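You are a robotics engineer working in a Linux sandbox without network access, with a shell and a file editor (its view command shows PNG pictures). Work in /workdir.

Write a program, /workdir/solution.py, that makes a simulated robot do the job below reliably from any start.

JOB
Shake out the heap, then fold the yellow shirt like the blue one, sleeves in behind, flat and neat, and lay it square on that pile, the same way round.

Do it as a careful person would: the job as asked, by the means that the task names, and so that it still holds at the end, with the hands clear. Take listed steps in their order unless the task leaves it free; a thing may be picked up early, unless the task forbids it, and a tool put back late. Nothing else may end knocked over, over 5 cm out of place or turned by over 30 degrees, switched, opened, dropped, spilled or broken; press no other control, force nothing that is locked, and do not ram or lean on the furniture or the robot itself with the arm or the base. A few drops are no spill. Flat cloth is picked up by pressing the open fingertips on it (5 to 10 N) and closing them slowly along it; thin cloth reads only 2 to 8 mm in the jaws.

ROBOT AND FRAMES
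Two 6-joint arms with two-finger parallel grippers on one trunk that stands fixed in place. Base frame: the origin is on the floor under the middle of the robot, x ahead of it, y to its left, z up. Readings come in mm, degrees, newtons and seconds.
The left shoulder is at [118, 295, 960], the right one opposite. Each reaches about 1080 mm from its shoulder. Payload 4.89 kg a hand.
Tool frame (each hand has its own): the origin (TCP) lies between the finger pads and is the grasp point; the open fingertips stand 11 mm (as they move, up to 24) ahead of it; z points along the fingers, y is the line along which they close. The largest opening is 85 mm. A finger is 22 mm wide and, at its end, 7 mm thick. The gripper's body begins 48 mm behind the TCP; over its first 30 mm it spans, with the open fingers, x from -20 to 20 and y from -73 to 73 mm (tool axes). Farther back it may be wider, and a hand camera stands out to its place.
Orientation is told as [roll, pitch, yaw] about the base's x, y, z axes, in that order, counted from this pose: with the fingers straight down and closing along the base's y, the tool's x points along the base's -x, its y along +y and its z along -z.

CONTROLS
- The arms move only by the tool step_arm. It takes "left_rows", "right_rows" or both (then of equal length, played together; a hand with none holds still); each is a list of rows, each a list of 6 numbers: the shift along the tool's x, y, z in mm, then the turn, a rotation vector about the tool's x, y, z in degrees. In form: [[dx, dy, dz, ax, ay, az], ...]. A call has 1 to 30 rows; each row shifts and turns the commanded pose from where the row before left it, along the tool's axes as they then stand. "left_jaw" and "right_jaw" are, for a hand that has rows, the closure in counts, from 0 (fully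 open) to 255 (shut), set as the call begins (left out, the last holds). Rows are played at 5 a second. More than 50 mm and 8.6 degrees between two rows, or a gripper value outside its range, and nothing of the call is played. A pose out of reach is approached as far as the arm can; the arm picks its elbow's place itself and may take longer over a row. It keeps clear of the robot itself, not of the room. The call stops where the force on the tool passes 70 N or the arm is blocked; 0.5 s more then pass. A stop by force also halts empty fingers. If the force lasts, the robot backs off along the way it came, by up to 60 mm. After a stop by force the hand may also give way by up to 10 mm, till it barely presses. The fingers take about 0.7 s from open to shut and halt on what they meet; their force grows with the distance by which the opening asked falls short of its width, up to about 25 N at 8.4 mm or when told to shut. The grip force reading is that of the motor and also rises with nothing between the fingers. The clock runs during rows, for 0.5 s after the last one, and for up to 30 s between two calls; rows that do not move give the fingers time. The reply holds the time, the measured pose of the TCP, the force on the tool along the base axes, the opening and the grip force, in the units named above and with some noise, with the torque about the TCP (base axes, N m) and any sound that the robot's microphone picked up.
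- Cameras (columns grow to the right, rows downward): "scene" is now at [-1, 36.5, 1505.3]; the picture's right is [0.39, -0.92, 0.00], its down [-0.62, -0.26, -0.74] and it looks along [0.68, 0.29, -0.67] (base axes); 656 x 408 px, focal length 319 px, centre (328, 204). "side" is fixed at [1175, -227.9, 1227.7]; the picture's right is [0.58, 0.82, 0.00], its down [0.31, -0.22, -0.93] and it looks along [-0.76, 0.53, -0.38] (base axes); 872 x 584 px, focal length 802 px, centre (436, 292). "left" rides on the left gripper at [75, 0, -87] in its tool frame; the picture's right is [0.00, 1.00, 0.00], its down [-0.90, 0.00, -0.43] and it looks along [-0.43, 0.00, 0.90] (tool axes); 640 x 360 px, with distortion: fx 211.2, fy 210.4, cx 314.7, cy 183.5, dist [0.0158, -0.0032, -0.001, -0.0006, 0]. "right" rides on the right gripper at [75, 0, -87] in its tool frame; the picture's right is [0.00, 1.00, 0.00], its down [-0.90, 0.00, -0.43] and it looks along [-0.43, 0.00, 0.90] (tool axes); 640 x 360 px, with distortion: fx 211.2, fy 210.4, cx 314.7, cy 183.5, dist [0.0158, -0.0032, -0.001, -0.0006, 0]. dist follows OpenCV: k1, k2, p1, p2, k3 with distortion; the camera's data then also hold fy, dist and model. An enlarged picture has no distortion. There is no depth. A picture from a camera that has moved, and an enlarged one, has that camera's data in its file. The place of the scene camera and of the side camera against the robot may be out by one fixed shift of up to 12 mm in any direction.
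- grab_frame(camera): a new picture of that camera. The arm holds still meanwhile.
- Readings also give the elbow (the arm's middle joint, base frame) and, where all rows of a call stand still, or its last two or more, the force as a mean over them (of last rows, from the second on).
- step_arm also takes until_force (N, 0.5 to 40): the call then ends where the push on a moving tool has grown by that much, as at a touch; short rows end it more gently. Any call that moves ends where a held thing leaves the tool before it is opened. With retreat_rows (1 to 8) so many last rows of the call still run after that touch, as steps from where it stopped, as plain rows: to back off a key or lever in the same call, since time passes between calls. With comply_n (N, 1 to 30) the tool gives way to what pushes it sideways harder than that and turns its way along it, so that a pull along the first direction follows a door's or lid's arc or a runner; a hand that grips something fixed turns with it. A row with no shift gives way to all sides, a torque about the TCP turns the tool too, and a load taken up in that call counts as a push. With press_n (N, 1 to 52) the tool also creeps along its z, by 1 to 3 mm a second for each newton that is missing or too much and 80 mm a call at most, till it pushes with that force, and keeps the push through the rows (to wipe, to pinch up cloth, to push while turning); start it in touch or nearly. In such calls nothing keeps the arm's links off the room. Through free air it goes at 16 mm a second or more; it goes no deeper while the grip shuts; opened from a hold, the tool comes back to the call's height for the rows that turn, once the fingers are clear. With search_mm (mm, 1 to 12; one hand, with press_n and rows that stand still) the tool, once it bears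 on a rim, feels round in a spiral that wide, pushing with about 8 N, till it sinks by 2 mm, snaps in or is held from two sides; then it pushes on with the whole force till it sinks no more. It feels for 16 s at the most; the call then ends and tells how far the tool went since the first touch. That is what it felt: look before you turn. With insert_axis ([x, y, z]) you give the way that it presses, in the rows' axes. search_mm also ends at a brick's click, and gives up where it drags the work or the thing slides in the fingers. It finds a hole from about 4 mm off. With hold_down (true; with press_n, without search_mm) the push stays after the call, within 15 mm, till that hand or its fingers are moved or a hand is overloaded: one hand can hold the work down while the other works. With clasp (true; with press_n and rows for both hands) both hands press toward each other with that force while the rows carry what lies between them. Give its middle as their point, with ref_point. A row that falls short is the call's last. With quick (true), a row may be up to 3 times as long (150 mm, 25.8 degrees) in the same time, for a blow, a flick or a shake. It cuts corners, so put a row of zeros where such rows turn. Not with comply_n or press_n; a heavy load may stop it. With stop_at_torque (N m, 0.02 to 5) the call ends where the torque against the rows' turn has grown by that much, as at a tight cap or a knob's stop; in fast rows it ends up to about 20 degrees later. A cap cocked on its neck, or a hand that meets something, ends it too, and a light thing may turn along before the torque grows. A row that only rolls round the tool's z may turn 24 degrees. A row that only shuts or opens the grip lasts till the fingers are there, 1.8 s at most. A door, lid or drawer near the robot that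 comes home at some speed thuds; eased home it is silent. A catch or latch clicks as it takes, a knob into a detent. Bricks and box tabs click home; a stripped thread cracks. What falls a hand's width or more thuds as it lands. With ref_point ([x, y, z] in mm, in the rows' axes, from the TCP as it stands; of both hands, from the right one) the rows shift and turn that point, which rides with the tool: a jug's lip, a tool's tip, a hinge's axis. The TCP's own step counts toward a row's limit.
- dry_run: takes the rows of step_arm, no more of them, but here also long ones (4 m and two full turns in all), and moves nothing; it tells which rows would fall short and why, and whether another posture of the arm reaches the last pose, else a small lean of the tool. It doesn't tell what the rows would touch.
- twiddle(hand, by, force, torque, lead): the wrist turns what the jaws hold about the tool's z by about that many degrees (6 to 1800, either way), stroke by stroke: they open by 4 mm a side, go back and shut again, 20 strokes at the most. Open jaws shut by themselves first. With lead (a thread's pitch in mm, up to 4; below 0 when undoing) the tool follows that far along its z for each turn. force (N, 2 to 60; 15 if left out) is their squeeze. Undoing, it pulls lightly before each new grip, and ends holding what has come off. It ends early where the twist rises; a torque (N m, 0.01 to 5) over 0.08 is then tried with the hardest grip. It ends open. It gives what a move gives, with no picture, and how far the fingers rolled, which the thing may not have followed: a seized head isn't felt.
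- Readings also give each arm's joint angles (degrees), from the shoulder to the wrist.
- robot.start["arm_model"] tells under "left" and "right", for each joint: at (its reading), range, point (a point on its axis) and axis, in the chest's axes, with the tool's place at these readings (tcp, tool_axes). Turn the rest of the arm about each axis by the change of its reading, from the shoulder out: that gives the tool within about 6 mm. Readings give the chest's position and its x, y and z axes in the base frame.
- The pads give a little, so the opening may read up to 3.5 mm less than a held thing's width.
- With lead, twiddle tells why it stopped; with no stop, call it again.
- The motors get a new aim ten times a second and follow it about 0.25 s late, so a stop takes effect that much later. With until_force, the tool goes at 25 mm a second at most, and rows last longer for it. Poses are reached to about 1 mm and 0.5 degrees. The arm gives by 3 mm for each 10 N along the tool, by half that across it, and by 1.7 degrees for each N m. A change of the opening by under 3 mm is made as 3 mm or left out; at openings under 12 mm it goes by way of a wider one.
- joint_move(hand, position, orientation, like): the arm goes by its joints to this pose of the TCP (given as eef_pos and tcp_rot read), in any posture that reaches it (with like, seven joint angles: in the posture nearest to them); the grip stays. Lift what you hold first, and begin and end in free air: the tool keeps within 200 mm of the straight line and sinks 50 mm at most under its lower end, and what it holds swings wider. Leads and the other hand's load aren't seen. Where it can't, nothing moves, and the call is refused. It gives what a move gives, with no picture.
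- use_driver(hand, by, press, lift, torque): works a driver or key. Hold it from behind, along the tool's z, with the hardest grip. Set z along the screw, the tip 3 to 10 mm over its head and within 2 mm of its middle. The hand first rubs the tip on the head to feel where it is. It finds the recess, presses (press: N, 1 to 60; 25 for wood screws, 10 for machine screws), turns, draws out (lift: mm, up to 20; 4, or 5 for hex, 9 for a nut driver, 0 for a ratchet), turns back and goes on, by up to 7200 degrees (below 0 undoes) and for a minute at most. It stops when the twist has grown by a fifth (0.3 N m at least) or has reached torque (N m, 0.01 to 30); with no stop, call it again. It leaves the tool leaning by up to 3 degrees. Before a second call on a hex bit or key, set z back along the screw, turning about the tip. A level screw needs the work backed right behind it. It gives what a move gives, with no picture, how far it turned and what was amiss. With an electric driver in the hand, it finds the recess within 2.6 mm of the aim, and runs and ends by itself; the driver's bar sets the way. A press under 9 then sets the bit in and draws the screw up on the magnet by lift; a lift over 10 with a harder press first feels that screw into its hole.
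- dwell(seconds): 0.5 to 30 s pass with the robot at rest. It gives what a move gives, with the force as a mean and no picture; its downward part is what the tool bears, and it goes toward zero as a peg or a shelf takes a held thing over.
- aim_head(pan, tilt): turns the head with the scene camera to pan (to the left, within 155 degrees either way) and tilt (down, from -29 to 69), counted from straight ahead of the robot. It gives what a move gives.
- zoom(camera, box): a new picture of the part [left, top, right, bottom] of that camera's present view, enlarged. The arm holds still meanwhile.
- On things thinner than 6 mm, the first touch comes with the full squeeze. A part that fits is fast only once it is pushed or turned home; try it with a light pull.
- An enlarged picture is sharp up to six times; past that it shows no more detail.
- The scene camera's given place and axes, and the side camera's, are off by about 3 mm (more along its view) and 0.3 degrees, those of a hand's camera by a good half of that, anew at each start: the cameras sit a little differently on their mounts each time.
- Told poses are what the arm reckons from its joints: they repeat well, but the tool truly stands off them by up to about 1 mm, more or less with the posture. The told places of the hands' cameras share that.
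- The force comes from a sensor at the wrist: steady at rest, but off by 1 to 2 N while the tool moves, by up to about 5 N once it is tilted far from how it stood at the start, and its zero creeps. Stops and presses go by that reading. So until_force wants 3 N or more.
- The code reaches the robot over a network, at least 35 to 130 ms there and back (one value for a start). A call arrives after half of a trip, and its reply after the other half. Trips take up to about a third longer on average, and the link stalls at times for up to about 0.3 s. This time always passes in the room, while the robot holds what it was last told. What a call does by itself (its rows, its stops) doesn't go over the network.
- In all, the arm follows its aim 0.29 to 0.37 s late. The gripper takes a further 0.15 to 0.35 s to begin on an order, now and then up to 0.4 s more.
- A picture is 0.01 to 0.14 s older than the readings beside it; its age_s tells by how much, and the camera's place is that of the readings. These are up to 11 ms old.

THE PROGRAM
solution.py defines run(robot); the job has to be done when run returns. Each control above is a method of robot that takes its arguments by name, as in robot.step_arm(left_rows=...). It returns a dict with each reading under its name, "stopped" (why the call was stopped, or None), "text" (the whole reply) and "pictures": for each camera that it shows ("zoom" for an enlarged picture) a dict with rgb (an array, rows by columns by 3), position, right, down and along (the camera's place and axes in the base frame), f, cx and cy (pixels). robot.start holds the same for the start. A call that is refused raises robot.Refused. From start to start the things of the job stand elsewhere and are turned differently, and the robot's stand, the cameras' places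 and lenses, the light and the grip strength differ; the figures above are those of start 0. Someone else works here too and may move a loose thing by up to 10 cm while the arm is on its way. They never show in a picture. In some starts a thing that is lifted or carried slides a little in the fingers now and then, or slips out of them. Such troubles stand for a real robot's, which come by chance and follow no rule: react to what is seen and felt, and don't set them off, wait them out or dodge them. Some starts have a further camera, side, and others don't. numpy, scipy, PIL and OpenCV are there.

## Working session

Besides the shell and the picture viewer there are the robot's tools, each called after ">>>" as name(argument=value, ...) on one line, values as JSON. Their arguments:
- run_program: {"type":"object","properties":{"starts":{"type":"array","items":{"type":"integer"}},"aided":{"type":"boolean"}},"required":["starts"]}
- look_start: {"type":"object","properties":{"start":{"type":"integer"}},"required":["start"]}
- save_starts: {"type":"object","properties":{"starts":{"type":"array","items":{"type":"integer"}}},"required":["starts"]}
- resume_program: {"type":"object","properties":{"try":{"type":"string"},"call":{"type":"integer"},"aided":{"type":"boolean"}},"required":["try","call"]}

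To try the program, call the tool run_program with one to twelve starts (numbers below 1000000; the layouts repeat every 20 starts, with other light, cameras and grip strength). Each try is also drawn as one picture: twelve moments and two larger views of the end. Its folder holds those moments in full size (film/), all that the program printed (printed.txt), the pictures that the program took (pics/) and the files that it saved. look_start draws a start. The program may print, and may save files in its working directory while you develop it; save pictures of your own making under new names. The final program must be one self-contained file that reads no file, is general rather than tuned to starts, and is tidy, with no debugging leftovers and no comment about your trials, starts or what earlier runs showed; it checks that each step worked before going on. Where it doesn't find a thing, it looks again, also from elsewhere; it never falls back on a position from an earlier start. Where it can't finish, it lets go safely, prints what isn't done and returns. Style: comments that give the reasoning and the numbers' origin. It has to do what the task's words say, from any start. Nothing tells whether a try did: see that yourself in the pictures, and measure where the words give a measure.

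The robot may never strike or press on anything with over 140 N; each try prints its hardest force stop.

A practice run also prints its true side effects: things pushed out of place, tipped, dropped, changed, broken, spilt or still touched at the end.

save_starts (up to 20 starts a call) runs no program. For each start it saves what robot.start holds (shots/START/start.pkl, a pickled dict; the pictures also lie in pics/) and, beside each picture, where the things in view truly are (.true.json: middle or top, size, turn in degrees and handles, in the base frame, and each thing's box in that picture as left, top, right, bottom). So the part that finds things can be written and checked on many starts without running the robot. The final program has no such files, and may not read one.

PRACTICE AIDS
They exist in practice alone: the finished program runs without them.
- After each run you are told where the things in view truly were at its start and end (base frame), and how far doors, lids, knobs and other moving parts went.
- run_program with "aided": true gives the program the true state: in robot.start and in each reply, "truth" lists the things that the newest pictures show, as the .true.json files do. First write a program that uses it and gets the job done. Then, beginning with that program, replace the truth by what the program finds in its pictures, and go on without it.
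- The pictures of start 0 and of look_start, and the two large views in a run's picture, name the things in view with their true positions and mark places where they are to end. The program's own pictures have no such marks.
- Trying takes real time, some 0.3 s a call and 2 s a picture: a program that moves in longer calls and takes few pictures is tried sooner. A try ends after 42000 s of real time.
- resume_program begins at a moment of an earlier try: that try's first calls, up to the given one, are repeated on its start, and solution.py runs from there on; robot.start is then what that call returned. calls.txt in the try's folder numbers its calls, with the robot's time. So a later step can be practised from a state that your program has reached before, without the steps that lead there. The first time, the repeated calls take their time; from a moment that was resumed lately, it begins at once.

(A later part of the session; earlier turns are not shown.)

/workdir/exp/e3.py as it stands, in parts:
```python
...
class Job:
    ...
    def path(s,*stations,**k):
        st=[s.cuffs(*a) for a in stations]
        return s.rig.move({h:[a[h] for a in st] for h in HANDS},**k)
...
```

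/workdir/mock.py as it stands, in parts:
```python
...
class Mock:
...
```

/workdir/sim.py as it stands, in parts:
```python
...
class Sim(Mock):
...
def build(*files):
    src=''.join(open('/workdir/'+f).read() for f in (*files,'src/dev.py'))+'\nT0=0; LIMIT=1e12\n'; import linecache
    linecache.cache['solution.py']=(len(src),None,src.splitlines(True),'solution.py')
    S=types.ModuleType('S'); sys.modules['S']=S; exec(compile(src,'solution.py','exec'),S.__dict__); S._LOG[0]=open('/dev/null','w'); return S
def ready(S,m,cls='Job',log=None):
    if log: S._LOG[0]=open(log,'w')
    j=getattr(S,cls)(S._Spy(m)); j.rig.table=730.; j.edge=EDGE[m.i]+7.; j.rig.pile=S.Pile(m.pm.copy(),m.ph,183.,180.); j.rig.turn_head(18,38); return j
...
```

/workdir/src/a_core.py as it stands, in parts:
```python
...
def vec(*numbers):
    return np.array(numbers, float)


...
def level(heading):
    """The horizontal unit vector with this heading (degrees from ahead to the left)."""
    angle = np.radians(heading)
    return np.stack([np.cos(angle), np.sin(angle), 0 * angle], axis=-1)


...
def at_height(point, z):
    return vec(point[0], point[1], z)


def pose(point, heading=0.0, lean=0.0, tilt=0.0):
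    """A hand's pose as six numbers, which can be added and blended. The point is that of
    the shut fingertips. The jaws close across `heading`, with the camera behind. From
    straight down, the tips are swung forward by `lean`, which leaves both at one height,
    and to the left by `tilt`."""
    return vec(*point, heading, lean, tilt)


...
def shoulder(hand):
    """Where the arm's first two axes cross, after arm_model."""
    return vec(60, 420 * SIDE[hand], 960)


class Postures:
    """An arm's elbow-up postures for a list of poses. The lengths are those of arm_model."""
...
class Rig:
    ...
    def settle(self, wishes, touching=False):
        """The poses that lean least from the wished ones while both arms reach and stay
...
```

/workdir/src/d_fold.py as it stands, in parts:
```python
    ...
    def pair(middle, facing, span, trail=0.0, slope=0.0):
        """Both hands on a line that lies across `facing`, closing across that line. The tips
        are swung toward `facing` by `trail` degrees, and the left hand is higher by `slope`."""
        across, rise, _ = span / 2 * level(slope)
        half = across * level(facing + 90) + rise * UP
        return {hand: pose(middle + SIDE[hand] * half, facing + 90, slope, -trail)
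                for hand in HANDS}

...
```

```bash
cd /workdir; cat src/b_see.py; cat src/dev.py; cat mk.sh
```

```text
# ---------------------------------------------------------------- seeing

class View:
    """A picture with its camera."""

    def __init__(self, picture):
        self.data = picture
        self.rgb = np.ascontiguousarray(picture["rgb"])
        self.eye = vec(*picture["position"])

    def pixels(self, points):
        data, rays = self.data, points - self.eye
        depth = np.maximum(rays @ vec(*data["along"]), 1e-3)
        x, y = rays @ vec(*data["right"]) / depth, rays @ vec(*data["down"]) / depth
        if data.get("dist") is not None:
            k1, k2, p1, p2, k3 = data["dist"]
            x, y = np.clip(x, -2, 2), np.clip(y, -2, 2)  # the model holds in the picture only
            r2 = x * x + y * y
            gain = 1 + r2 * (k1 + r2 * (k2 + r2 * k3))
            x, y = (x * gain + 2 * p1 * x * y + p2 * (r2 + 2 * x * x),
                    y * gain + 2 * p2 * x * y + p1 * (r2 + 2 * y * y))
        return np.stack([data["f"] * x + data["cx"],
                         data.get("fy", data["f"]) * y + data["cy"]], axis=-1)

    def colours(self, grid):
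        """The picture as it falls on a grid of points: RGB from 0 to 1, black outside it."""
        where = np.clip(self.pixels(grid), -9, 9999).astype(np.float32)
        smooth = cv2.GaussianBlur(self.rgb.astype(np.float32) / 255, (0, 0), 0.7)
        return cv2.remap(smooth, where[..., 0], where[..., 1], cv2.INTER_LINEAR)


def coloured(rgb, hues, saturation):
    hue, strength, value = cv2.split(cv2.cvtColor(rgb, cv2.COLOR_RGB2HSV))
    return ((hue - hues[0]) % 360 < hues[1] - hues[0]) & (strength > saturation) & (value > 0.07)


def yellow(rgb):
    """The shirt's hue is 36 to 46 degrees, up to 60 where overexposed; wood lies under 33."""
    return coloured(rgb, (33, 62), 0.47)


def blue(rgb):
    return coloured(rgb, (195, 250), 0.22)


def red(rgb):
    return coloured(rgb, (-15, 20), 0.5)


def disc(diameter):
    size = int(diameter) | 1
    return cv2.getStructuringElement(cv2.MORPH_ELLIPSE, (size, size))


def opened(mask, diameter):
    return cv2.morphologyEx(mask.astype(np.uint8), cv2.MORPH_OPEN, disc(diameter)) > 0


def largest(mask):
    """The largest patch of a mask with its holes filled."""
    labels, count = ndimage.label(mask)
    if not count:
        return mask
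    return ndimage.binary_fill_holes(labels == 1 + np.argmax(np.bincount(labels.ravel())[1:]))


def plane(origin, down, right, rows, columns):
    """A grid of points: origin + row * down + column * right."""
    return origin + rows[:, None, None] * down + columns[None, :, None] * right


def hanging_ends(view, top):
    """The lower ends of the cloth that hangs from `top`, as seen on the upright plane
    through it: for each the middle of its last 30 mm, and its width."""
    step, band = 3.0, 10
    grid = plane(top, -UP, level(heading_of(top - view.eye) - 90),
                 np.arange(0, 840, step), np.arange(-240, 240, step))
    labels, _ = ndimage.label(opened(yellow(view.colours(grid)), 3))
    mask = (labels > 0) & (np.bincount(labels.ravel())[labels] * step ** 2 > 1500)
    bottom = np.where(mask.any(0), len(mask) - 1 - np.argmax(mask[::-1], axis=0), -1)
    bottom[[0, -1]] = -1
    unused, ends = bottom.copy(), []
    while unused.max() > 30 and len(ends) < 4:
        first = last = int(np.argmax(unused))
        row = bottom[first]
        while row - band <= bottom[first - 1] <= row:
            first -= 1
        while row - band <= bottom[last + 1] <= row:
            last += 1
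        unused[max(first - 3, 0):last + 4] = -1
        if max(bottom[first - 1], bottom[last + 1]) < row and last - first >= 3:
            window = np.s_[row - band:row + 1, first:last + 1]
            ends.append((grid[window][mask[window]].mean(0), (last - first + 1) * step))
    return ends


def crossing(first_view, first_point, second_view, second_point):
    """Where the second view's ray passes closest to the first's, and how far apart they are."""
    one, two = first_point - first_view.eye, second_point - second_view.eye
    s, t = np.linalg.lstsq(np.c_[one, -two], second_view.eye - first_view.eye, rcond=None)[0]
    point = second_view.eye + t * two
    return point, norm(first_view.eye + s * one - point)


def lowest_end(head_view, hand_view, top):
    """The lowest hanging end that both cameras agree on, and its width for the hand."""
    found = []
    for (seen, _), (felt, width) in itertools.product(hanging_ends(head_view, top),
                                                      hanging_ends(hand_view, top)):
        point, gap = crossing(head_view, seen, hand_view, felt)
        if gap < 35 and norm((point - top)[:2]) < 170:
            scale = norm(point - hand_view.eye) / norm(felt - hand_view.eye)
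            found.append((point[2] + gap, point, width * scale))
    return min(found, key=lambda end: end[0])[1:] if found else (None, None)


def floor_plan(middle, reach, step, heading=0.0):
    """A level square grid round `middle`; rows run along `heading`, columns to its left."""
    steps = np.arange(-reach, reach + step / 2, step)
    return plane(middle, level(heading), level(heading + 90), steps, steps)


def workspace(z, step=5.0):
    """A grid over all that the arms can reach ahead of the robot."""
    return plane(vec(0, 0, z), level(0), level(90),
                 np.arange(250, 1100, step), np.arange(-450, 800, step))


def height_of_laundry(first_view, second_view):
    """The height at which the yellow and blue patches of two views fall on each other."""
    def overlap(z):
        one, two = (view.colours(workspace(z, 10)) for view in (first_view, second_view))
        return sum(np.sum(colour(one) & colour(two)) / (1 + np.sum(colour(two)))
                   for colour in (yellow, blue))
    best = max(range(500, 950, 10), key=overlap)
    return best if overlap(best) > 0.5 else None


def bare_top(view, z, known):
    """The grid and mask of the bare table top: all that is tinted like the surroundings of
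    the point `known`. Shade changes the log tint by under 0.05; the floor's is 0.35 off."""
    grid = workspace(z)
    rgb = view.colours(grid)
    tint = np.log(rgb[..., 1:] + .01) - np.log(rgb[..., :1] + .01)
    seen = (rgb.sum(2) > .2) & ~yellow(rgb) & ~blue(rgb)
    sample = seen & (np.linalg.norm(grid - at_height(known, z), axis=2) < 170)
    if not sample.any():
        return grid, sample
    alike = np.linalg.norm(tint - np.median(tint[sample], axis=0), axis=2) < .17
    return grid, largest(opened(alike & seen, 3)) & alike


class Pile:
    """The pile's top: its middle, the heading to its collar, its length and its width."""

    def __init__(self, middle, heading, length, width):
        self.middle, self.heading, self.length, self.width = middle, heading, length, width

    @classmethod
    def seen_in(cls, view, near):
        """The pile in a view from above, or None if no whole oblong of blue is there.
        Its top is domed, with the outline 20 mm lower."""
        grid = floor_plan(near - 20 * UP, 260, 2)
        points = grid[largest(opened(blue(view.colours(grid)), 9))]
        if len(points) < 3000:
            return None
        (x, y), sides, angle = cv2.minAreaRect(points[:, :2].astype(np.float32))
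        if len(points) * 4 < .88 * sides[0] * sides[1]:
            return None
        ways = [cls(vec(x, y, near[2]), nearest(angle + 90 * quarter, 0),
                    sides[quarter % 2], sides[1 - quarter % 2]) for quarter in range(4)]
        return max(ways, key=lambda pile: pile.seams(view))

    def seams(self, view):
        """How much fine line work shows where the collar would be."""
        grid = plane(self.middle, level(self.heading), level(self.heading + 90),
                     np.arange(.12 * self.length, .43 * self.length),
                     np.arange(-.3 * self.width, .3 * self.width))
        light = np.log(view.colours(grid).sum(2) + .03)
        return np.std(cv2.GaussianBlur(light, (0, 0), 2) - cv2.GaussianBlur(light, (0, 0), 6))

    def distance(self, points):
        """The level distance to it; the shirts below may stand out by 12 mm."""
        offsets = points - self.middle
        return np.hypot(*(np.maximum(abs(offsets @ level(self.heading + angle)) - size / 2 - 12, 0)
                          for angle, size in ((0, self.length), (90, self.width))))


class Cloth:
    """The yellow shirt as it lies round `near`, seen from above."""

    STEP = 2.0

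    # Half of a crew neck and its shoulder in mm: along the shirt, and out from its middle.
    NECKLINE = np.array([(0, -10), (0, 10), (4, 30), (11, 40), (19, 50), (12, 62), (6, 75),
                         (0, 88), (-6, 100)])

    def __init__(self, view, near):
        self.grid = floor_plan(near, 440, self.STEP)
        self.rgb = view.colours(self.grid)
        self.mask = largest(opened(yellow(self.rgb), 3))
        self.points = self.grid[self.mask]
        self.area = len(self.points) * self.STEP ** 2

    def depth(self, mask):
        return self.STEP * cv2.distanceTransform(mask.astype(np.uint8), cv2.DIST_L2, 5)

    def trunk(self):
        """The points of what is over 100 mm wide, which leaves out the sleeves. The 24 mm
        more put back the corners."""
        return self.grid[self.mask & (self.depth(self.depth(self.mask) < 50) < 74)]

    def end_corners(self, heading):
        """The left and right corners of the trunk's end that points toward `heading`."""
        points = self.trunk()
        if not len(points):
            raise Setback("the shirt's body was not in sight")
        along = points @ level(heading)
        points = points[along > along.max() - 90]
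        return [points[np.argsort(points @ level(heading + angle))[-3:]].mean(0)
                for angle in (45, -45)]

    @staticmethod
    def limits(keys, values, stations):
        picks = [values[abs(keys - station) < 3] for station in stations]
        if not all(len(pick) for pick in picks):
            raise Setback("the shirt does not lie as it was put down")
        return np.array([(pick.min(), pick.max()) for pick in picks]).T

    def sides(self, frame, stations):
        """How far to the right the left edge and the right edge lie, at these places along."""
        return self.limits(*frame.local(self.points), stations)

    def ends(self, frame, stations):
        """How far along the cloth begins and ends, at these places to the right."""
        return self.limits(*frame.local(self.points)[::-1], stations)

    def neck(self, hem, width):
        """The frame in which NECKLINE best fits the outline of the right shoulder, and the
        mean misfit. A body is about 1.35 times as long as its hem is wide."""
        off_outline = np.minimum(self.depth(self.mask) + self.depth(~self.mask) - self.STEP, 14)
        shifts = np.array(list(itertools.product(np.arange(-50, 40, 2.), np.arange(-50, 50, 2.))))
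        origins = hem.at(1.35 * width + shifts[:, :1], shifts[:, 1:])
        fits = []
        for turn in range(-24, 25, 4):
            line = Frame(vec(0, 0, 0), hem.heading + turn).at(*self.NECKLINE.T[..., None])
            cells = (origins[:, None] + line - self.grid[0, 0])[..., :2] / self.STEP
            misfit = ndimage.map_coordinates(off_outline, cells.T, order=1, cval=14).mean(0)
            cost = misfit + np.sum((shifts / 45) ** 2, axis=1) + (turn / 22) ** 2
            best = np.argmin(cost)
            fits.append((cost[best], Frame(origins[best], hem.heading + turn), misfit[best]))
        return min(fits, key=lambda fit: fit[0])[1:]


def squared(frame, stations, rights):
    """The frame moved sideways and turned onto the line through most of these places."""
    first, second = np.triu_indices(len(stations), 3)
    slope = np.median((rights[second] - rights[first]) / (stations[second] - stations[first]))
    return frame.moved(0, np.median(rights - slope * stations), -np.degrees(np.arctan(slope)))


def hanging_sheet(view, left, right):
    """The cloth that hangs between two points, seen on their upright plane in steps of
    3 mm: its outline's mask, and the mask of its yellow."""
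    grid = plane((left + right) / 2, -UP, level(heading_of(right - left)),
                 np.arange(0, 600, 3.), np.arange(-210, 210, 3.))
    cloth = yellow(view.colours(grid))
    return largest(opened(cloth, 3)), cloth


def hem_hangs_free(view, left_cuff, right_cuff):
    """Held by its cuffs, the shirt drapes over its armpits. A free body ends in a level
    hem about a third of the span wide, and nearly as far down."""
    mask, _ = hanging_sheet(view, left_cuff, right_cuff)
    depth = 3 * (len(mask) - np.argmax(mask[::-1], axis=0) - np.median(np.argmax(mask, axis=0)))
    depth, span = depth * mask.any(0), norm(left_cuff - right_cuff)
    return depth.max() > .27 * span and .32 < 3 * np.sum(depth > depth.max() - 45) / span < .45




# ======== development wrapper
import time as _time, traceback as _tb
_LOG=[None]; VAR={}
def V(name,default): return VAR.get(name,default)
_IDS=[[570.7,508.7],[408.1,513.0],[431.3,482.0],[531.2,491.8],[452.1,460.7],[507.4,605.1],[472.0,554.7],[468.5,470.1],[482.3,550.5],[541.1,569.7],[441.1,586.7],[550.7,102.5],[528.4,499.0],[484.7,578.4],[409.3,501.1],[449.3,632.1],[420.5,474.0],[505.9,550.2],[388.9,545.3],[406.3,433.1]]
def _r(x):
    if isinstance(x,np.ndarray): return np.round(x,1).tolist()
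    if isinstance(x,(float,np.floating)): return round(float(x),2)
    if isinstance(x,(list,tuple)): return [_r(y) for y in x]
    if isinstance(x,dict): return {k:_r(y) for k,y in x.items()}
    return x
def log(*a):
    if _LOG[0] is None: _LOG[0]=open('log.txt','a')
    print(*[_r(x) for x in a],file=_LOG[0],flush=True)
class _Late(BaseException): pass
class _Spy:
    def __init__(s,r): s._r=r; s.start=r.start; s.Refused=r.Refused; s.n=0; s.t0=_time.time(); s.shirt=None; s.pile=None
    def __getattr__(s,name):
        f=getattr(s._r,name)
        def call(**k):
            if LIMIT<_time.time()-T0 and _time.time()-s.t0>LIMIT-600: raise _Late()
            r=f(**k); s.n+=1
            o={a:b for a,b in k.items() if not a.endswith('rows') and a!='box'}
            hs=[h for h in HANDS if h+'_rows' in k and h+'_eef_pos' in r]
            who='>'.join(x.name for x in _tb.extract_stack() if x.filename.endswith('solution.py') and x.name not in('run','call','play','move','travel','picture','close_up'))
            log(f"#{s.n} {who} {name[:4]} {len(k[hs[0]+'_rows']) if hs else ''} {o} t={r.get('clock')} real={_time.time()-s.t0:.0f}",*[f"| {h[0]} {[round(x) for x in r[h+'_eef_pos']]} {[round(x) for x in r[h+'_tcp_rot']]} F{r[h+'_ft_force']} w{r[h+'_gripper_width']}" for h in hs], ('STOP '+r['stopped'][:110]) if r.get('stopped') else '')
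            extra=[l for l in r.get('text','').split('\n') if (l.split(':')[0] not in r or 'short' in l or 'sound' in l or 'heard' in l) and l!=r.get('stopped') and 'allow a turn' not in l]
            if extra and hs: log('    TEXT',' / '.join(extra)[:300])
            for t in r.get('truth') or []:
                if t['name']=='yellow shirt' and r.get('pictures'): s.shirt=t; log('    truth',{a:t[a] for a in t if a not in('name','box')})
                if t['name']=='folded blue shirt' and r.get('pictures'): s.pile=t
            return r
        return call
_run=run
def run(robot):
    d=np.linalg.norm(np.array(_IDS)-robot.start['left_eef_pos'][:2],axis=1); VAR.clear()
    if d.min()<3: VAR.update(globals().get('VARS',{}).get(int(d.argmin()),{}))
    log('VAR',VAR)
    try: _run(_Spy(robot))
    except _Late: print('cut by wall limit')
    except Exception: log(_tb.format_exc()); print(_tb.format_exc()[-120:])
#!/bin/bash
# usage: mk.sh LIMIT_SECONDS files...
L=$1; shift
( cat "$@" /workdir/src/dev.py; echo "T0=$(date +%s); LIMIT=$L" ) > /workdir/solution.py
```

```bash
cd /workdir; cat sim.py simtest.py free.py; cat tl.py flats.py
```

```text
"""Mock robot with my own cloth model."""
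import sys,time,pickle,copy,types,numpy as np,cv2
from mock import Mock,Rot,DOWN,H,EDGE,lv
from cloth import Shirt,v4
from tl import sheet
def tiplen(w): return 24-13*(w/85)**2.7
class Sim(Mock):
    def __init__(s,i,**k):
        super().__init__(i); s.c=Shirt(**k); s.q={h:(s.p[h][0].copy(),s.p[h][1].copy()) for h in H}; s.w={h:85. for h in H}; s.goal=dict(s.w); s.pin={h:None for h in H}; s.drag={h:None for h in H}
        s.read={h:85. for h in H}; s.asleep=False; s.film=[]; s.every=None; s.t=0; s.stop={h:0 for h in H}; s.lift={h:0 for h in H}
        b=s.T['folded blue shirt']; s.pm=np.array([*b['centre'][:2],781.]); s.ph=b['yaw']+90; s.pile=np.array([s.pm+124*lv(s.ph+45+90*k) for k in range(4)])
    def support(s,p): d=p-s.pm; return 781 if max(abs(d@lv(s.ph)),abs(d@lv(s.ph+90)))<88 else 730
    def low(s,h,p,R,w):
        """how far the hand is too deep"""
        out=-99
        for sg in(1,-1):
            t=p+R@[0,sg*(w/2+3.5),tiplen(w)]; z=t[2]-11*abs(R[2,0])-3.5*abs(R[2,1]); f=s.support(t)
            if z<f+45: out=max(out,f+(s.lift[h] if s.drag[h] else s.c.layers(t,z+3)*s.c.par[0])+.6-z)
        return out
    def boxes(s):
        B=[]
        for h in H:
            p,R=s.q[h]; w=s.w[h]
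            for sg in(1,-1): B.append([p+R@[0,sg*(w/2+5),tiplen(w)-35],*R.T,(12,5.6,35.3+(14 if s.drag[h] else 0))])
            B.append([p+R@[0,0,-75],*R.T,(20,40+w*.39,27)])
        B.append([s.pm-[0,0,40],lv(s.ph),lv(s.ph+90),(0,0,1),(88,88,41)]); B=v4(B); B[:,4,3]=.8; return B
    def tick(s,poses,rate):
        c=s.c; dt=c.DT*c.SUB; B0=s.boxes(); s.t+=dt
        for h in H:
            p,R=s.q[h]=poses.get(h,s.q[h]); X=c.X[:,:3]
            if s.goal[h]>s.w[h]+.01:
                if s.pin[h]: c.W[s.pin[h][0]]=1; s.pin[h]=None
                s.w[h]=s.read[h]=min(s.goal[h],s.w[h]+120*dt)
            elif s.goal[h]<s.w[h]-.01 and not s.pin[h]:
                if s.goal[h]<3 and not s.drag[h]:
                    L=(X-p)@R; w=s.w[h]; on=s.low(h,p,R,w)>-1.5
                    k=np.flatnonzero(on&(abs(L[:,0])<15)&(abs(abs(L[:,1])-w/2-7)<8)&(abs(L[:,2]-tiplen(w)-14)<20)); mid=on&(abs(L[:,0])<25)&(abs(L[:,1])<w/2)&(abs(L[:,2]-24)<30)
                    n=[c.layers(p+R@[0,sg*(w/2+3.5),22]) for sg in(1,-1)]; s.lift[h]=min(max(n),4)*c.par[0]*on
                    s.stop[h]=(sum(n) if on else 0)*c.par[0]; c.X[mid,2]+=.4; c.V[mid,2]+=.12; s.drag[h]=(k,np.sign(L[k,1])); c.W[k]=0
                old=s.w[h]; s.w[h]=s.read[h]=max(s.goal[h],old-rate*dt)
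                if s.drag[h]:
                    k,sg=s.drag[h]; c.G[k,:3]=sg[:,None]*R[:,1]*[1,1,0]*(s.w[h]-old)/2/c.SUB; L=(X-p)@R
                    ins=np.flatnonzero((abs(L[:,0])<13)&(abs(L[:,1])<s.w[h]/2+2)&(L[:,2]<25)&(L[:,2]>-14))
                    if s.w[h]<=max(3.6,s.stop[h],.35*len(ins)):
                        c.W[k]=1; s.drag[h]=None; s.pin[h]=(ins,L[ins]); c.W[ins]=0; s.read[h]=.6*s.w[h] if len(ins) else 0.
            if s.pin[h]: k,L=s.pin[h]; c.G[k,:3]=(p+L@R.T-X[k])/c.SUB
        B=s.boxes(); B0[:,4]=B[:,4]
        if s.asleep and abs(B-B0).max()>1e-3 and min(np.min(np.sum((c.X-b[0])**2,axis=1)) for b in B[:6])<60**2: s.asleep=False
        if not s.asleep: c.tick(np.ascontiguousarray(np.concatenate([B0,(B-B0)/c.SUB],1)))
        if s.every and s.t>=s.next: s.next+=s.every[0]; s.film.append(s.every[1](s))
    def record(s,dt,f): s.every=(dt,f); s.next=s.t
    def step_arm(s,**k):
        t0=time.process_time(); hs=[h for h in H if h+'_rows' in k]; tr={}
        for h in hs:
            p,R=s.p[h]; tr[h]=[np.c_[R,p]]
            for r in k[h+'_rows']: p=p+R@r[:3]; R=R@Rot.from_rotvec(r[3:],degrees=True).as_matrix(); tr[h].append(np.c_[R,p])
        super().step_arm(**k); n=len(tr[h])-1; dt=s.c.DT*s.c.SUB; press='press_n' in k; rate=30 if press else 110; T=n*.2+.7
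        if 'until_force' in k: tr={h:[tr[h][0],np.c_[s.p[h][1],s.p[h][0]]] for h in hs}; n=1; T=.9
        if press:
            for h in hs:
                p,R=s.p[h]; d=(s.low(h,p,R,s.w[h])-3)*np.array([0,0,1.]); tr[h]=tr[h][:1]+[m+np.c_[np.zeros((3,3)),d] for m in tr[h][1:]]
                if h+'_jaw' in k: T=max(T,.6+s.w[h]/rate)
        ts=np.arange(0,T,dt); ker=np.ones(int(.2/dt))
        for h in hs:
            M=np.array(tr[h]).reshape(-1,12); M=np.stack([np.convolve(np.interp(np.arange(-.4,T,dt),np.arange(n+1)*.2,x),ker/len(ker),'valid')[:len(ts)] for x in M.T],1).reshape(-1,3,4)
            U,_,Vt=np.linalg.svd(M[:,:,:3]); tr[h]=(M[:,:,3],U@Vt)
        ex={h:max(0,s.q[h][0][2]-tr[h][0][0][2]) for h in hs}; want=dict(ex)
        for j,t in enumerate(ts):
            for h in hs:
                if t>.3 and h+'_jaw' in k: s.goal[h]=85*(1-k[h+'_jaw']/255)
                if j%5==0: m=min(j+5,len(ts)-1); want[h]=max(0,s.low(h,tr[h][0][m],tr[h][1][m],s.w[h]))
                ex[h]+=np.clip(want[h]-ex[h],-.1,.3)
            s.tick({h:(tr[h][0][j]+[0,0,ex[h]],tr[h][1][j]) for h in hs},rate)
        for h in hs:
            if press: s.p[h]=(s.q[h][0]+.35*k['press_n']*s.q[h][1][:,2],s.p[h][1])
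            s.r[h+'_eef_pos']=s.q[h][0].round(1).tolist(); s.r[h+'_ft_force']=[0,0,round(1.9*float(ex[h]),1)]
        if all(s.pin[h] and len(s.pin[h][0]) for h in H):
            a,b=(s.pin[h][0] for h in H); d=s.c.X[a,:3].mean(0)-s.c.X[b,:3].mean(0); L=np.linalg.norm(d); F=.4*max(L+3-np.linalg.norm(s.c.R[a].mean(0)-s.c.R[b].mean(0)),0)*d/L
            s.r['left_ft_force']=(-F).round(1).tolist(); s.r['right_ft_force']=F.round(1).tolist()
        for h in H: s.r[h+'_gripper_width']=round(float(s.read[h]),1)
        if not s.asleep:
            for _ in range(40): s.tick({},rate)
            s.asleep=np.percentile(abs(s.c.V),99)/s.c.DT<4
        s.cpu+=time.process_time()-t0; return s.r
    def dwell(s,seconds):
        for _ in range(int(seconds*250)): s.tick({},110)
        return s.r
    def render(s,c,size,name):
        t0=time.process_time(); im=np.zeros((*size,3),np.uint8); im[:]=(85,65,55); A=np.array([c['right'],c['down'],c['along']]).T
        def poly(P,col):
            Q=(np.array(P,float)-c['position'])@A; out=[]
            for a,b in zip(Q,np.roll(Q,-1,0)):
                if a[2]>20: out.append(a)
                if (a[2]>20)!=(b[2]>20): out.append(a+(b-a)*(20-a[2])/(b[2]-a[2]))
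            if out: o=np.array(out); cv2.fillConvexPoly(im,cv2.convexHull(np.int32(16*(o[:,:2]/o[:,2:]*c['f']+[c['cx'],c['cy']]))),col,cv2.LINE_8,4)
        E=EDGE[s.i]; poly([(E,-300,730),(E+810,-300,730),(E+810,940,730),(E,940,730)],(80,85,68))
        poly(s.pm+(s.pile-s.pm)*.96,(60,85,130)); poly([s.pm+60*lv(s.ph)+14*lv(60*k) for k in range(6)],(45,65,100))
        Q=(s.c.X[:,:3]-c['position'])@A; Q[:,:2]=Q[:,:2]/np.maximum(Q[:,2:],1)*c['f']+[c['cx'],c['cy']]; _,Z=s.c.draw(im,Q,None,.7)
        for b in s.boxes()[[0,1,3,4]]:
            q=(b[0,:3]-c['position'])@A
            if q[2]<150: poly([b[0,:3]+(b[4,:3]*np.array(g))@b[1:4,:3] for g in((1,1,1),(1,-1,1),(-1,-1,1),(-1,1,1),(1,1,-1),(1,-1,-1),(-1,-1,-1),(-1,1,-1))],(30,28,28))
        s.cpu+=time.process_time()-t0; s.last=im
        return dict(pictures={name:dict(c,rgb=im)},truth=[dict(name='yellow shirt',own_corners=[s.c.at(130,t).round().tolist() for t in(-330,330)]),s.T['folded blue shirt']])
    def s1(s,hem,hd,up=-1):
        """as laid by the cuffs, yoke on top"""
        c=s.c; c.flat(hem[:2],hd,up); a,t=c.R.T; line=np.maximum(a-205,0)+0*t; r=7-up*c.lay*.95; f=lv(hd)
        sl=(abs(t)>152); th=np.clip((a-195)/7,0,np.pi); A=np.minimum(a,195)+r*np.sin(th)-np.maximum(a-217,0); z=739-r*np.cos(th)
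        A[sl]=412-a[sl]; z[sl]=739+r[sl]; c.X[:,:3]+=(a-A)[:,None]*f; c.X[:,2]=z; s.dwell(.6)
def build(*files):
    src=''.join(open('/workdir/'+f).read() for f in (*files,'src/dev.py'))+'\nT0=0; LIMIT=1e12\n'; import linecache
    linecache.cache['solution.py']=(len(src),None,src.splitlines(True),'solution.py')
    S=types.ModuleType('S'); sys.modules['S']=S; exec(compile(src,'solution.py','exec'),S.__dict__); S._LOG[0]=open('/dev/null','w'); return S
def ready(S,m,cls='Job',log=None):
    if log: S._LOG[0]=open(log,'w')
    j=getattr(S,cls)(S._Spy(m)); j.rig.table=730.; j.edge=EDGE[m.i]+7.; j.rig.pile=S.Pile(m.pm.copy(),m.ph,183.,180.); j.rig.turn_head(18,38); return j
def pmap(f,items):
    import multiprocessing as mp
    cv2.setNumThreads(0)
    with mp.get_context('fork').Pool(2) as p: return p.map(f,items,1)
"""own sim, from S1 on, with the real program: simtest.py layout[:c[:up]] ..."""
from sim import *
import traceback
S=build('src/a_core.py','src/b_see.py','src/c_job.py','src/d_fold.py'); np.set_printoptions(precision=0,suppress=True,linewidth=200)
_c,_p=S.Rig.clear,S.Rig.plan
def clear(r,tr):
    ok=_c(r,tr)
    if not ok:
        n=len(next(iter(tr.values()))); T={h:tr.get(h,np.tile(r.aim[h],(n,1))) for h in H}; A={h:S.Postures(h,T[h]) for h in H}
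        g=S.Postures.gaps(A['left'].balls,A['right'].balls).diagonal(); k=g.argmin()
        if g[k]<=-4: S.log('WHY gap',g[k],T['left'][k],T['right'][k])
        for h in tr:
            if not A[h].reachable.all(): k=np.argmin(A[h].reachable); S.log('WHY reach',h,k,n,T[h][k],A[h].stretch[k])
            hr=r.headroom(A[h].balls)
            if hr.min()<=0: S.log('WHY room',h,T[h][hr.argmin()],hr.min())
    return ok
def plan(r,ways,touching=(),empty=False,**kw):
    o=_p(r,ways,touching,empty,**kw)
    if o is None:
        for k,w in enumerate(zip(*ways.values())):
            if not np.isfinite(r.settle(dict(zip(ways,w)),k in touching)[1]): S.log('WHY stop',k,w,[r.settle({h:x},k in touching)[1] for h,x in zip(ways,w)])
    return o
S.Rig.clear,S.Rig.plan=clear,plan
def one(arg):
    i,c,up=(list(map(int,arg.split(':')))+[13,-1][arg.count(':'):]); m=Sim(i,c=c,mut=.35); j=ready(S,m,log=f'/tmp/sim{i}.txt'); ims=[]
    hem=S.vec(max(EDGE[i]+37,520)+115,max(m.pm[1]+410,280),730); m.c.flat(hem[:2],183,up); m.dwell(.2); j.hem=S.Frame(hem,0)
    look=j.look_at
    def spy(p,*a): o=look(p,*a); ims.append(m.c.top(p,0,(500,570),2,pile=m.pile)); return o
    j.look_at=spy
    try: j.fold_and_stack(); r='ok'
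    except Exception as e: S.log(traceback.format_exc()); r=repr(e)
    print(arg,r,m.r['clock'],*[l[:200] for l in open(f'/tmp/sim{i}.txt').read().split('\n') if l.startswith(('WHY','final'))][-2:],sep=' | ')
    np.save(f'/tmp/end{i}.npy',m.c.X); ims=ims[1:]+[m.c.top(m.pm,m.ph,(250,285),1,pile=m.pile) if r=='ok' else m.c.top((700,250),0,(750,855),3,pile=m.pile)]
    return (ims+[ims[0]*0]*6)[:6] if len(ims)<6 else ims[-6:]
if __name__=='__main__': sheet(sum(pmap(one,sys.argv[1:]),[]),6,'/workdir/v/a.png')
"""free-flying hands for trying ideas"""
from sim import *
import traceback
S=build('src/a_core.py','src/b_see.py','src/c_job.py','src/d_fold.py'); S.Rig.clear=lambda *a:True
pose,vec,level=S.pose,S.vec,S.level
class F:
    def __init__(s,state=None,**k):
        s.m=Sim(5,**k); s.c=s.m.c; s.j=ready(S,s.m); s.rig=s.j.rig; s.ims=[]; s.view=((740,330),0,(620,600),2.1)
        if state is not None: s.c.X[:]=np.load(f'/tmp/{state}.npy')
    def save(s,n): np.save(f'/tmp/{n}.npy',s.c.X)
    def snap(s,*v):
        im=s.c.top(*(v or s.view),pile=s.m.pile); cv2.putText(im,str(round(s.c.X[:,2].max()-730)),(2,12),0,.4,(255,255,255)); s.ims.append(im)
    def side(s,hd,k=2.1): s.ims.append(s.c.side((s.c.X[:,:3].max(0)+s.c.X[:,:3].min(0))/2,hd,(295*k,285*k),k))
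    def put(s,stops,w):
        for h,p in stops.items():
            R=S.axes_of(p); s.m.p[h]=s.m.q[h]=(p[:3]-24*R[:,2],R); s.rig.aim[h]=p; s.m.w[h]=s.m.goal[h]=w
    def pinch(s,stops,w=40):
        s.put({h:s.j.on_cloth(p,770,w) for h,p in stops.items()},w)
        s.rig.move({h:[s.j.on_cloth(p,731,w)] for h,p in stops.items()},100,pressing=True)
        s.rig.play({h:np.array([s.rig.aim[h]]*2) for h in stops},dict.fromkeys(stops,0),press_n=7)
        if not s.rig.holds(*stops): print('pinch missed',s.m.read)
    def go(s,stops,speed=230,**k): s.rig.move(S.by_hand(stops),speed,**k)
    def shift(s,ds,speed=150,hands=H,**k): s.rig.move({h:[s.rig.aim[h]+pose(d) for d in ds] for h in hands},speed,**k)
def show(f,items,n=5,out='a'):
    R=pmap(f,items); sheet(sum([(r+[r[0]*0]*n)[:-(-len(r)//n)*n] if len(r)>n/2 else r for r in R],[]),n,f'/workdir/v/{out}.png')
import cv2, numpy as np, json, pickle, glob, os
def load(path):
    p=json.load(open(path.replace('.png','.json')))
    for k in ('position','right','down','along'): p[k]=np.array(p[k],float)
    p['rgb']=cv2.imread(path)[:,:,::-1].copy()
    return p
def project(p,P):
    d=np.asarray(P,float)-p['position']
    z=d@p['along']; x=d@p['right']/z; y=d@p['down']/z
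    if p.get('dist') is not None:
        k1,k2,p1,p2,k3=p['dist']; r=np.minimum(x*x+y*y,4); g=1+k1*r+k2*r*r+k3*r**3
        x,y=x*g+2*p1*x*y+p2*(r+2*x*x), y*g+p1*(r+2*y*y)+2*p2*x*y
    u=p['f']*x+p['cx']; v=p.get('fy',p['f'])*y+p['cy']
    return np.stack([np.where(z>0,u,-1e4),np.where(z>0,v,-1e4)],-1)
def ortho(p,z=730,x0=300,x1=1400,y0=-500,y1=1100,s=2.5,grid=True):
    xs=np.arange(x1,x0,-s); ys=np.arange(y1,y0,-s)
    X,Y=np.meshgrid(xs,ys,indexing='ij')
    uv=project(p,np.stack([X,Y,X*0+z],-1)).astype(np.float32)
    im=cv2.remap(np.ascontiguousarray(p['rgb'][:,:,::-1]),uv[...,0],uv[...,1],cv2.INTER_LINEAR)
    if grid:
        for x in range(int(np.ceil(x0/100))*100,x1,100):
            for y in range(int(np.ceil(y0/100))*100,y1,100):
                cv2.drawMarker(im,(int((y1-y)/s),int((x1-x)/s)),(255,255,255),0,4)
            cv2.putText(im,str(x),(0,int((x1-x)/s)),0,.35,(0,255,255))
        for y in range(int(np.ceil(y0/100))*100,y1,100): cv2.putText(im,str(y),(int((y1-y)/s)-10,im.shape[0]-3),0,.35,(0,255,255))
    return im
def sheet(ims,n,out,w=None,labels=None):
    if w: ims=[cv2.resize(i,(w,int(i.shape[0]*w/i.shape[1])),interpolation=cv2.INTER_AREA) for i in ims]
    H=max(i.shape[0] for i in ims); W=max(i.shape[1] for i in ims)
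    r=(len(ims)+n-1)//n; S=np.zeros((r*H,n*W,3),np.uint8)
    for k,i in enumerate(ims):
        S[k//n*H:k//n*H+i.shape[0],k%n*W:k%n*W+i.shape[1]]=i
        if labels: cv2.putText(S,str(labels[k]),(k%n*W+30,k//n*H+16),0,.55,(0,0,255),2)
    cv2.imwrite(out,S)
from tl import *
import sys,re,ast
def lv(h): return np.array([np.cos(np.radians(h)),np.sin(np.radians(h)),0])
def rect(p,hem,hd,z=733,a0=-40,a1=480,w=250,s=1.5,ticks=True):
    A,T=np.meshgrid(np.arange(a0,a1,s),np.arange(w,-w,-s),indexing='ij')
    P=np.array([hem[0],hem[1],z])-A[...,None]*lv(hd)+T[...,None]*lv(hd+90)
    uv=project(p,P).astype(np.float32)
    im=cv2.remap(np.ascontiguousarray(p['rgb'][:,:,::-1]),uv[...,0],uv[...,1],cv2.INTER_CUBIC)
    if ticks:
        for a in range(0,a1,100):
            for t in (-92,0,92): cv2.drawMarker(im,(int((w-t)/s),int((a-a0)/s)),(255,0,0),0,4)
    return im
def frame_of(d):
    for l in open(d+'/log.txt'):
        m=re.match(r'frame (\[.*?\]) (\S+)',l)
        if m: return ast.literal_eval(m[1]),float(m[2])
def pics(d,cam): return sorted(glob.glob(f'{d}/pics/*_{cam}.png'))
def nflat(d,key='flat>look_down grab'): return sum(key in l for l in open(d+'/log.txt'))
```

View /workdir/start0/pics/000_scene.png

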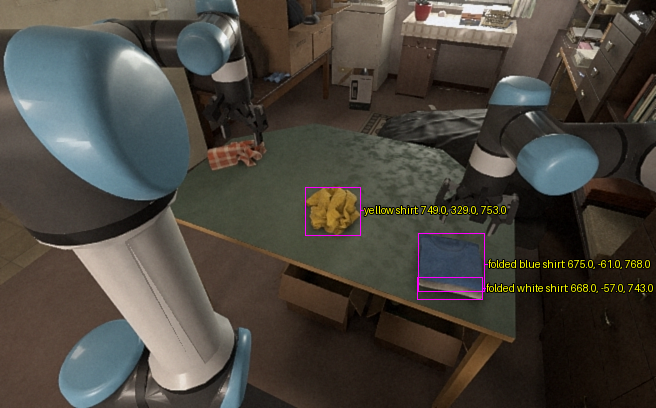

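```bash
cd /workdir; export OMP_NUM_THREADS=1 OPENBLAS_NUM_THREADS=1; cat > /tmp/r1.py <<'E'
import sys; sys.path.insert(0,'/workdir')
from sim import *
S=build('src/a_core.py','src/b_see.py','src/c_job.py','src/d_fold.py'); np.set_printoptions(precision=0,suppress=True,linewidth=200)
m=Sim(3,c=13); j=ready(S,m); vec=S.vec
for x,y in((630,100),(680,130),(720,130),(680,200)):
  for hd in (80,90,100,110,120):
    out=[]
    for tr in (15,30,45,60):
        s,c=j.rig.settle(j.pair(vec(x,y,741),hd-180,220,-tr),True)
        out.append('--' if not np.isfinite(c) else '%d/%d'%(s['left'][4],s['right'][4]))
    print(x,y,hd,out)
E
python3 /tmp/r1.py
```

```text
630 100 80 ['--', '--', '--', '--']
630 100 90 ['--', '--', '--', '--']
630 100 100 ['--', '--', '--', '--']
630 100 110 ['-24/0', '--', '--', '--']
630 100 120 ['0/12', '-24/24', '--', '--']
680 130 80 ['-12/0', '--', '--', '--']
680 130 90 ['0/6', '--', '--', '--']
680 130 100 ['0/0', '0/36', '--', '--']
680 130 110 ['--', '--', '--', '--']
680 130 120 ['--', '--', '--', '--']
720 130 80 ['0/6', '-6/0', '--', '--']
720 130 90 ['0/6', '0/18', '--', '--']
720 130 100 ['0/0', '--', '--', '--']
720 130 110 ['--', '--', '--', '--']
720 130 120 ['--', '--', '--', '--']
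680 200 80 ['0/6', '-12/0', '-18/0', '--']
680 200 90 ['0/6', '0/6', '0/0', '--']
680 200 100 ['0/6', '0/0', '0/0', '--']
680 200 110 ['0/0', '0/0', '0/0', '--']
680 200 120 ['0/0', '0/0', '--', '--']
```

```bash
cd /workdir; export OMP_NUM_THREADS=1 OPENBLAS_NUM_THREADS=1; cat > /tmp/r2.py <<'E'
import sys; sys.path.insert(0,'/workdir')
from sim import *
S=build('src/a_core.py','src/b_see.py','src/c_job.py','src/d_fold.py'); np.set_printoptions(precision=0,suppress=True,linewidth=200)
vec=S.vec
for z in (800,900,1000,1100,1200,1300):
    best=(0,0)
    for r in range(800,1200,5):
        for lean in range(0,100,5):
            if S.Postures('right',S.pose(S.at_height(S.shoulder('right'),z)+r*S.level(45),45+0,lean)[None]).easy[0]: best=(r,lean)
    print(z,best)
for i in range(20):
    m=Mock(i); t=m.T['yellow shirt']['centre']; c=[v for k,v in m.T.items() if 'shirt' not in k]
    print(i,t,round(np.hypot(t[0]-60,t[1]+420)),[(v['name'],v.get('centre'),v.get('size')) for v in c])
E
python3 /tmp/r2.py; grep -n "def " exp/e4.py; ls runs | tail -13
```

```text
800 (1075, 65)
900 (1085, 75)
1000 (1090, 70)
1100 (1080, 80)
1200 (1060, 90)
1300 (1035, 90)
0 [749.0, 329.0, 753.0] 1018 []
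1 [694.0, 342.0, 754.0] 991 []
2 [694.0, 342.0, 754.0] 991 []
3 [756.0, 347.0, 754.0] 1036 []
4 [756.0, 297.0, 754.0] 999 []
5 [644.0, 292.0, 754.0] 921 []
6 [706.0, 347.0, 754.0] 1003 []
7 [756.0, 297.0, 754.0] 999 []
8 [644.0, 292.0, 754.0] 921 []
9 [751.0, 361.0, 753.0] 1043 []
10 [706.0, 348.0, 754.0] 1004 []
11 [814.0, -187.0, 754.0] 789 [('china cabinet left door', [675.0, -708.0, 1127.0], None), ('china cabinet right door', [251.0, -708.0, 1127.0], None), ('coffee cup', [681.0, -783.0, 825.0], [111.0, 72.0, 59.0])]
12 [651.0, 311.0, 753.0] 940 []
13 [699.0, 329.0, 753.0] 985 []
14 [694.0, 342.0, 754.0] 991 []
15 [701.0, 361.0, 753.0] 1010 []
16 [701.0, 361.0, 753.0] 1010 []
17 [651.0, 311.0, 753.0] 940 []
18 [706.0, 348.0, 754.0] 1004 []
19 [694.0, 342.0, 754.0] 991 []
2:    def flat(s):
4:    def frame(s,c):
10:    def at(s,a,t,z=0):
12:    def local(s,P):
14:    def fold(s,ways,opening,speed,thick=2):
20:    def sleeve(s,c,sg):
30:    def peek(s):
32:    def tuck(s,c,a,sg,F,tilt):
44:def run(robot):
009_start9
010_start0
010_start1
010_start10
010_start11
010_start12
010_start13
010_start2
010_start3
010_start4
010_start6
010_start7
010_start9
```

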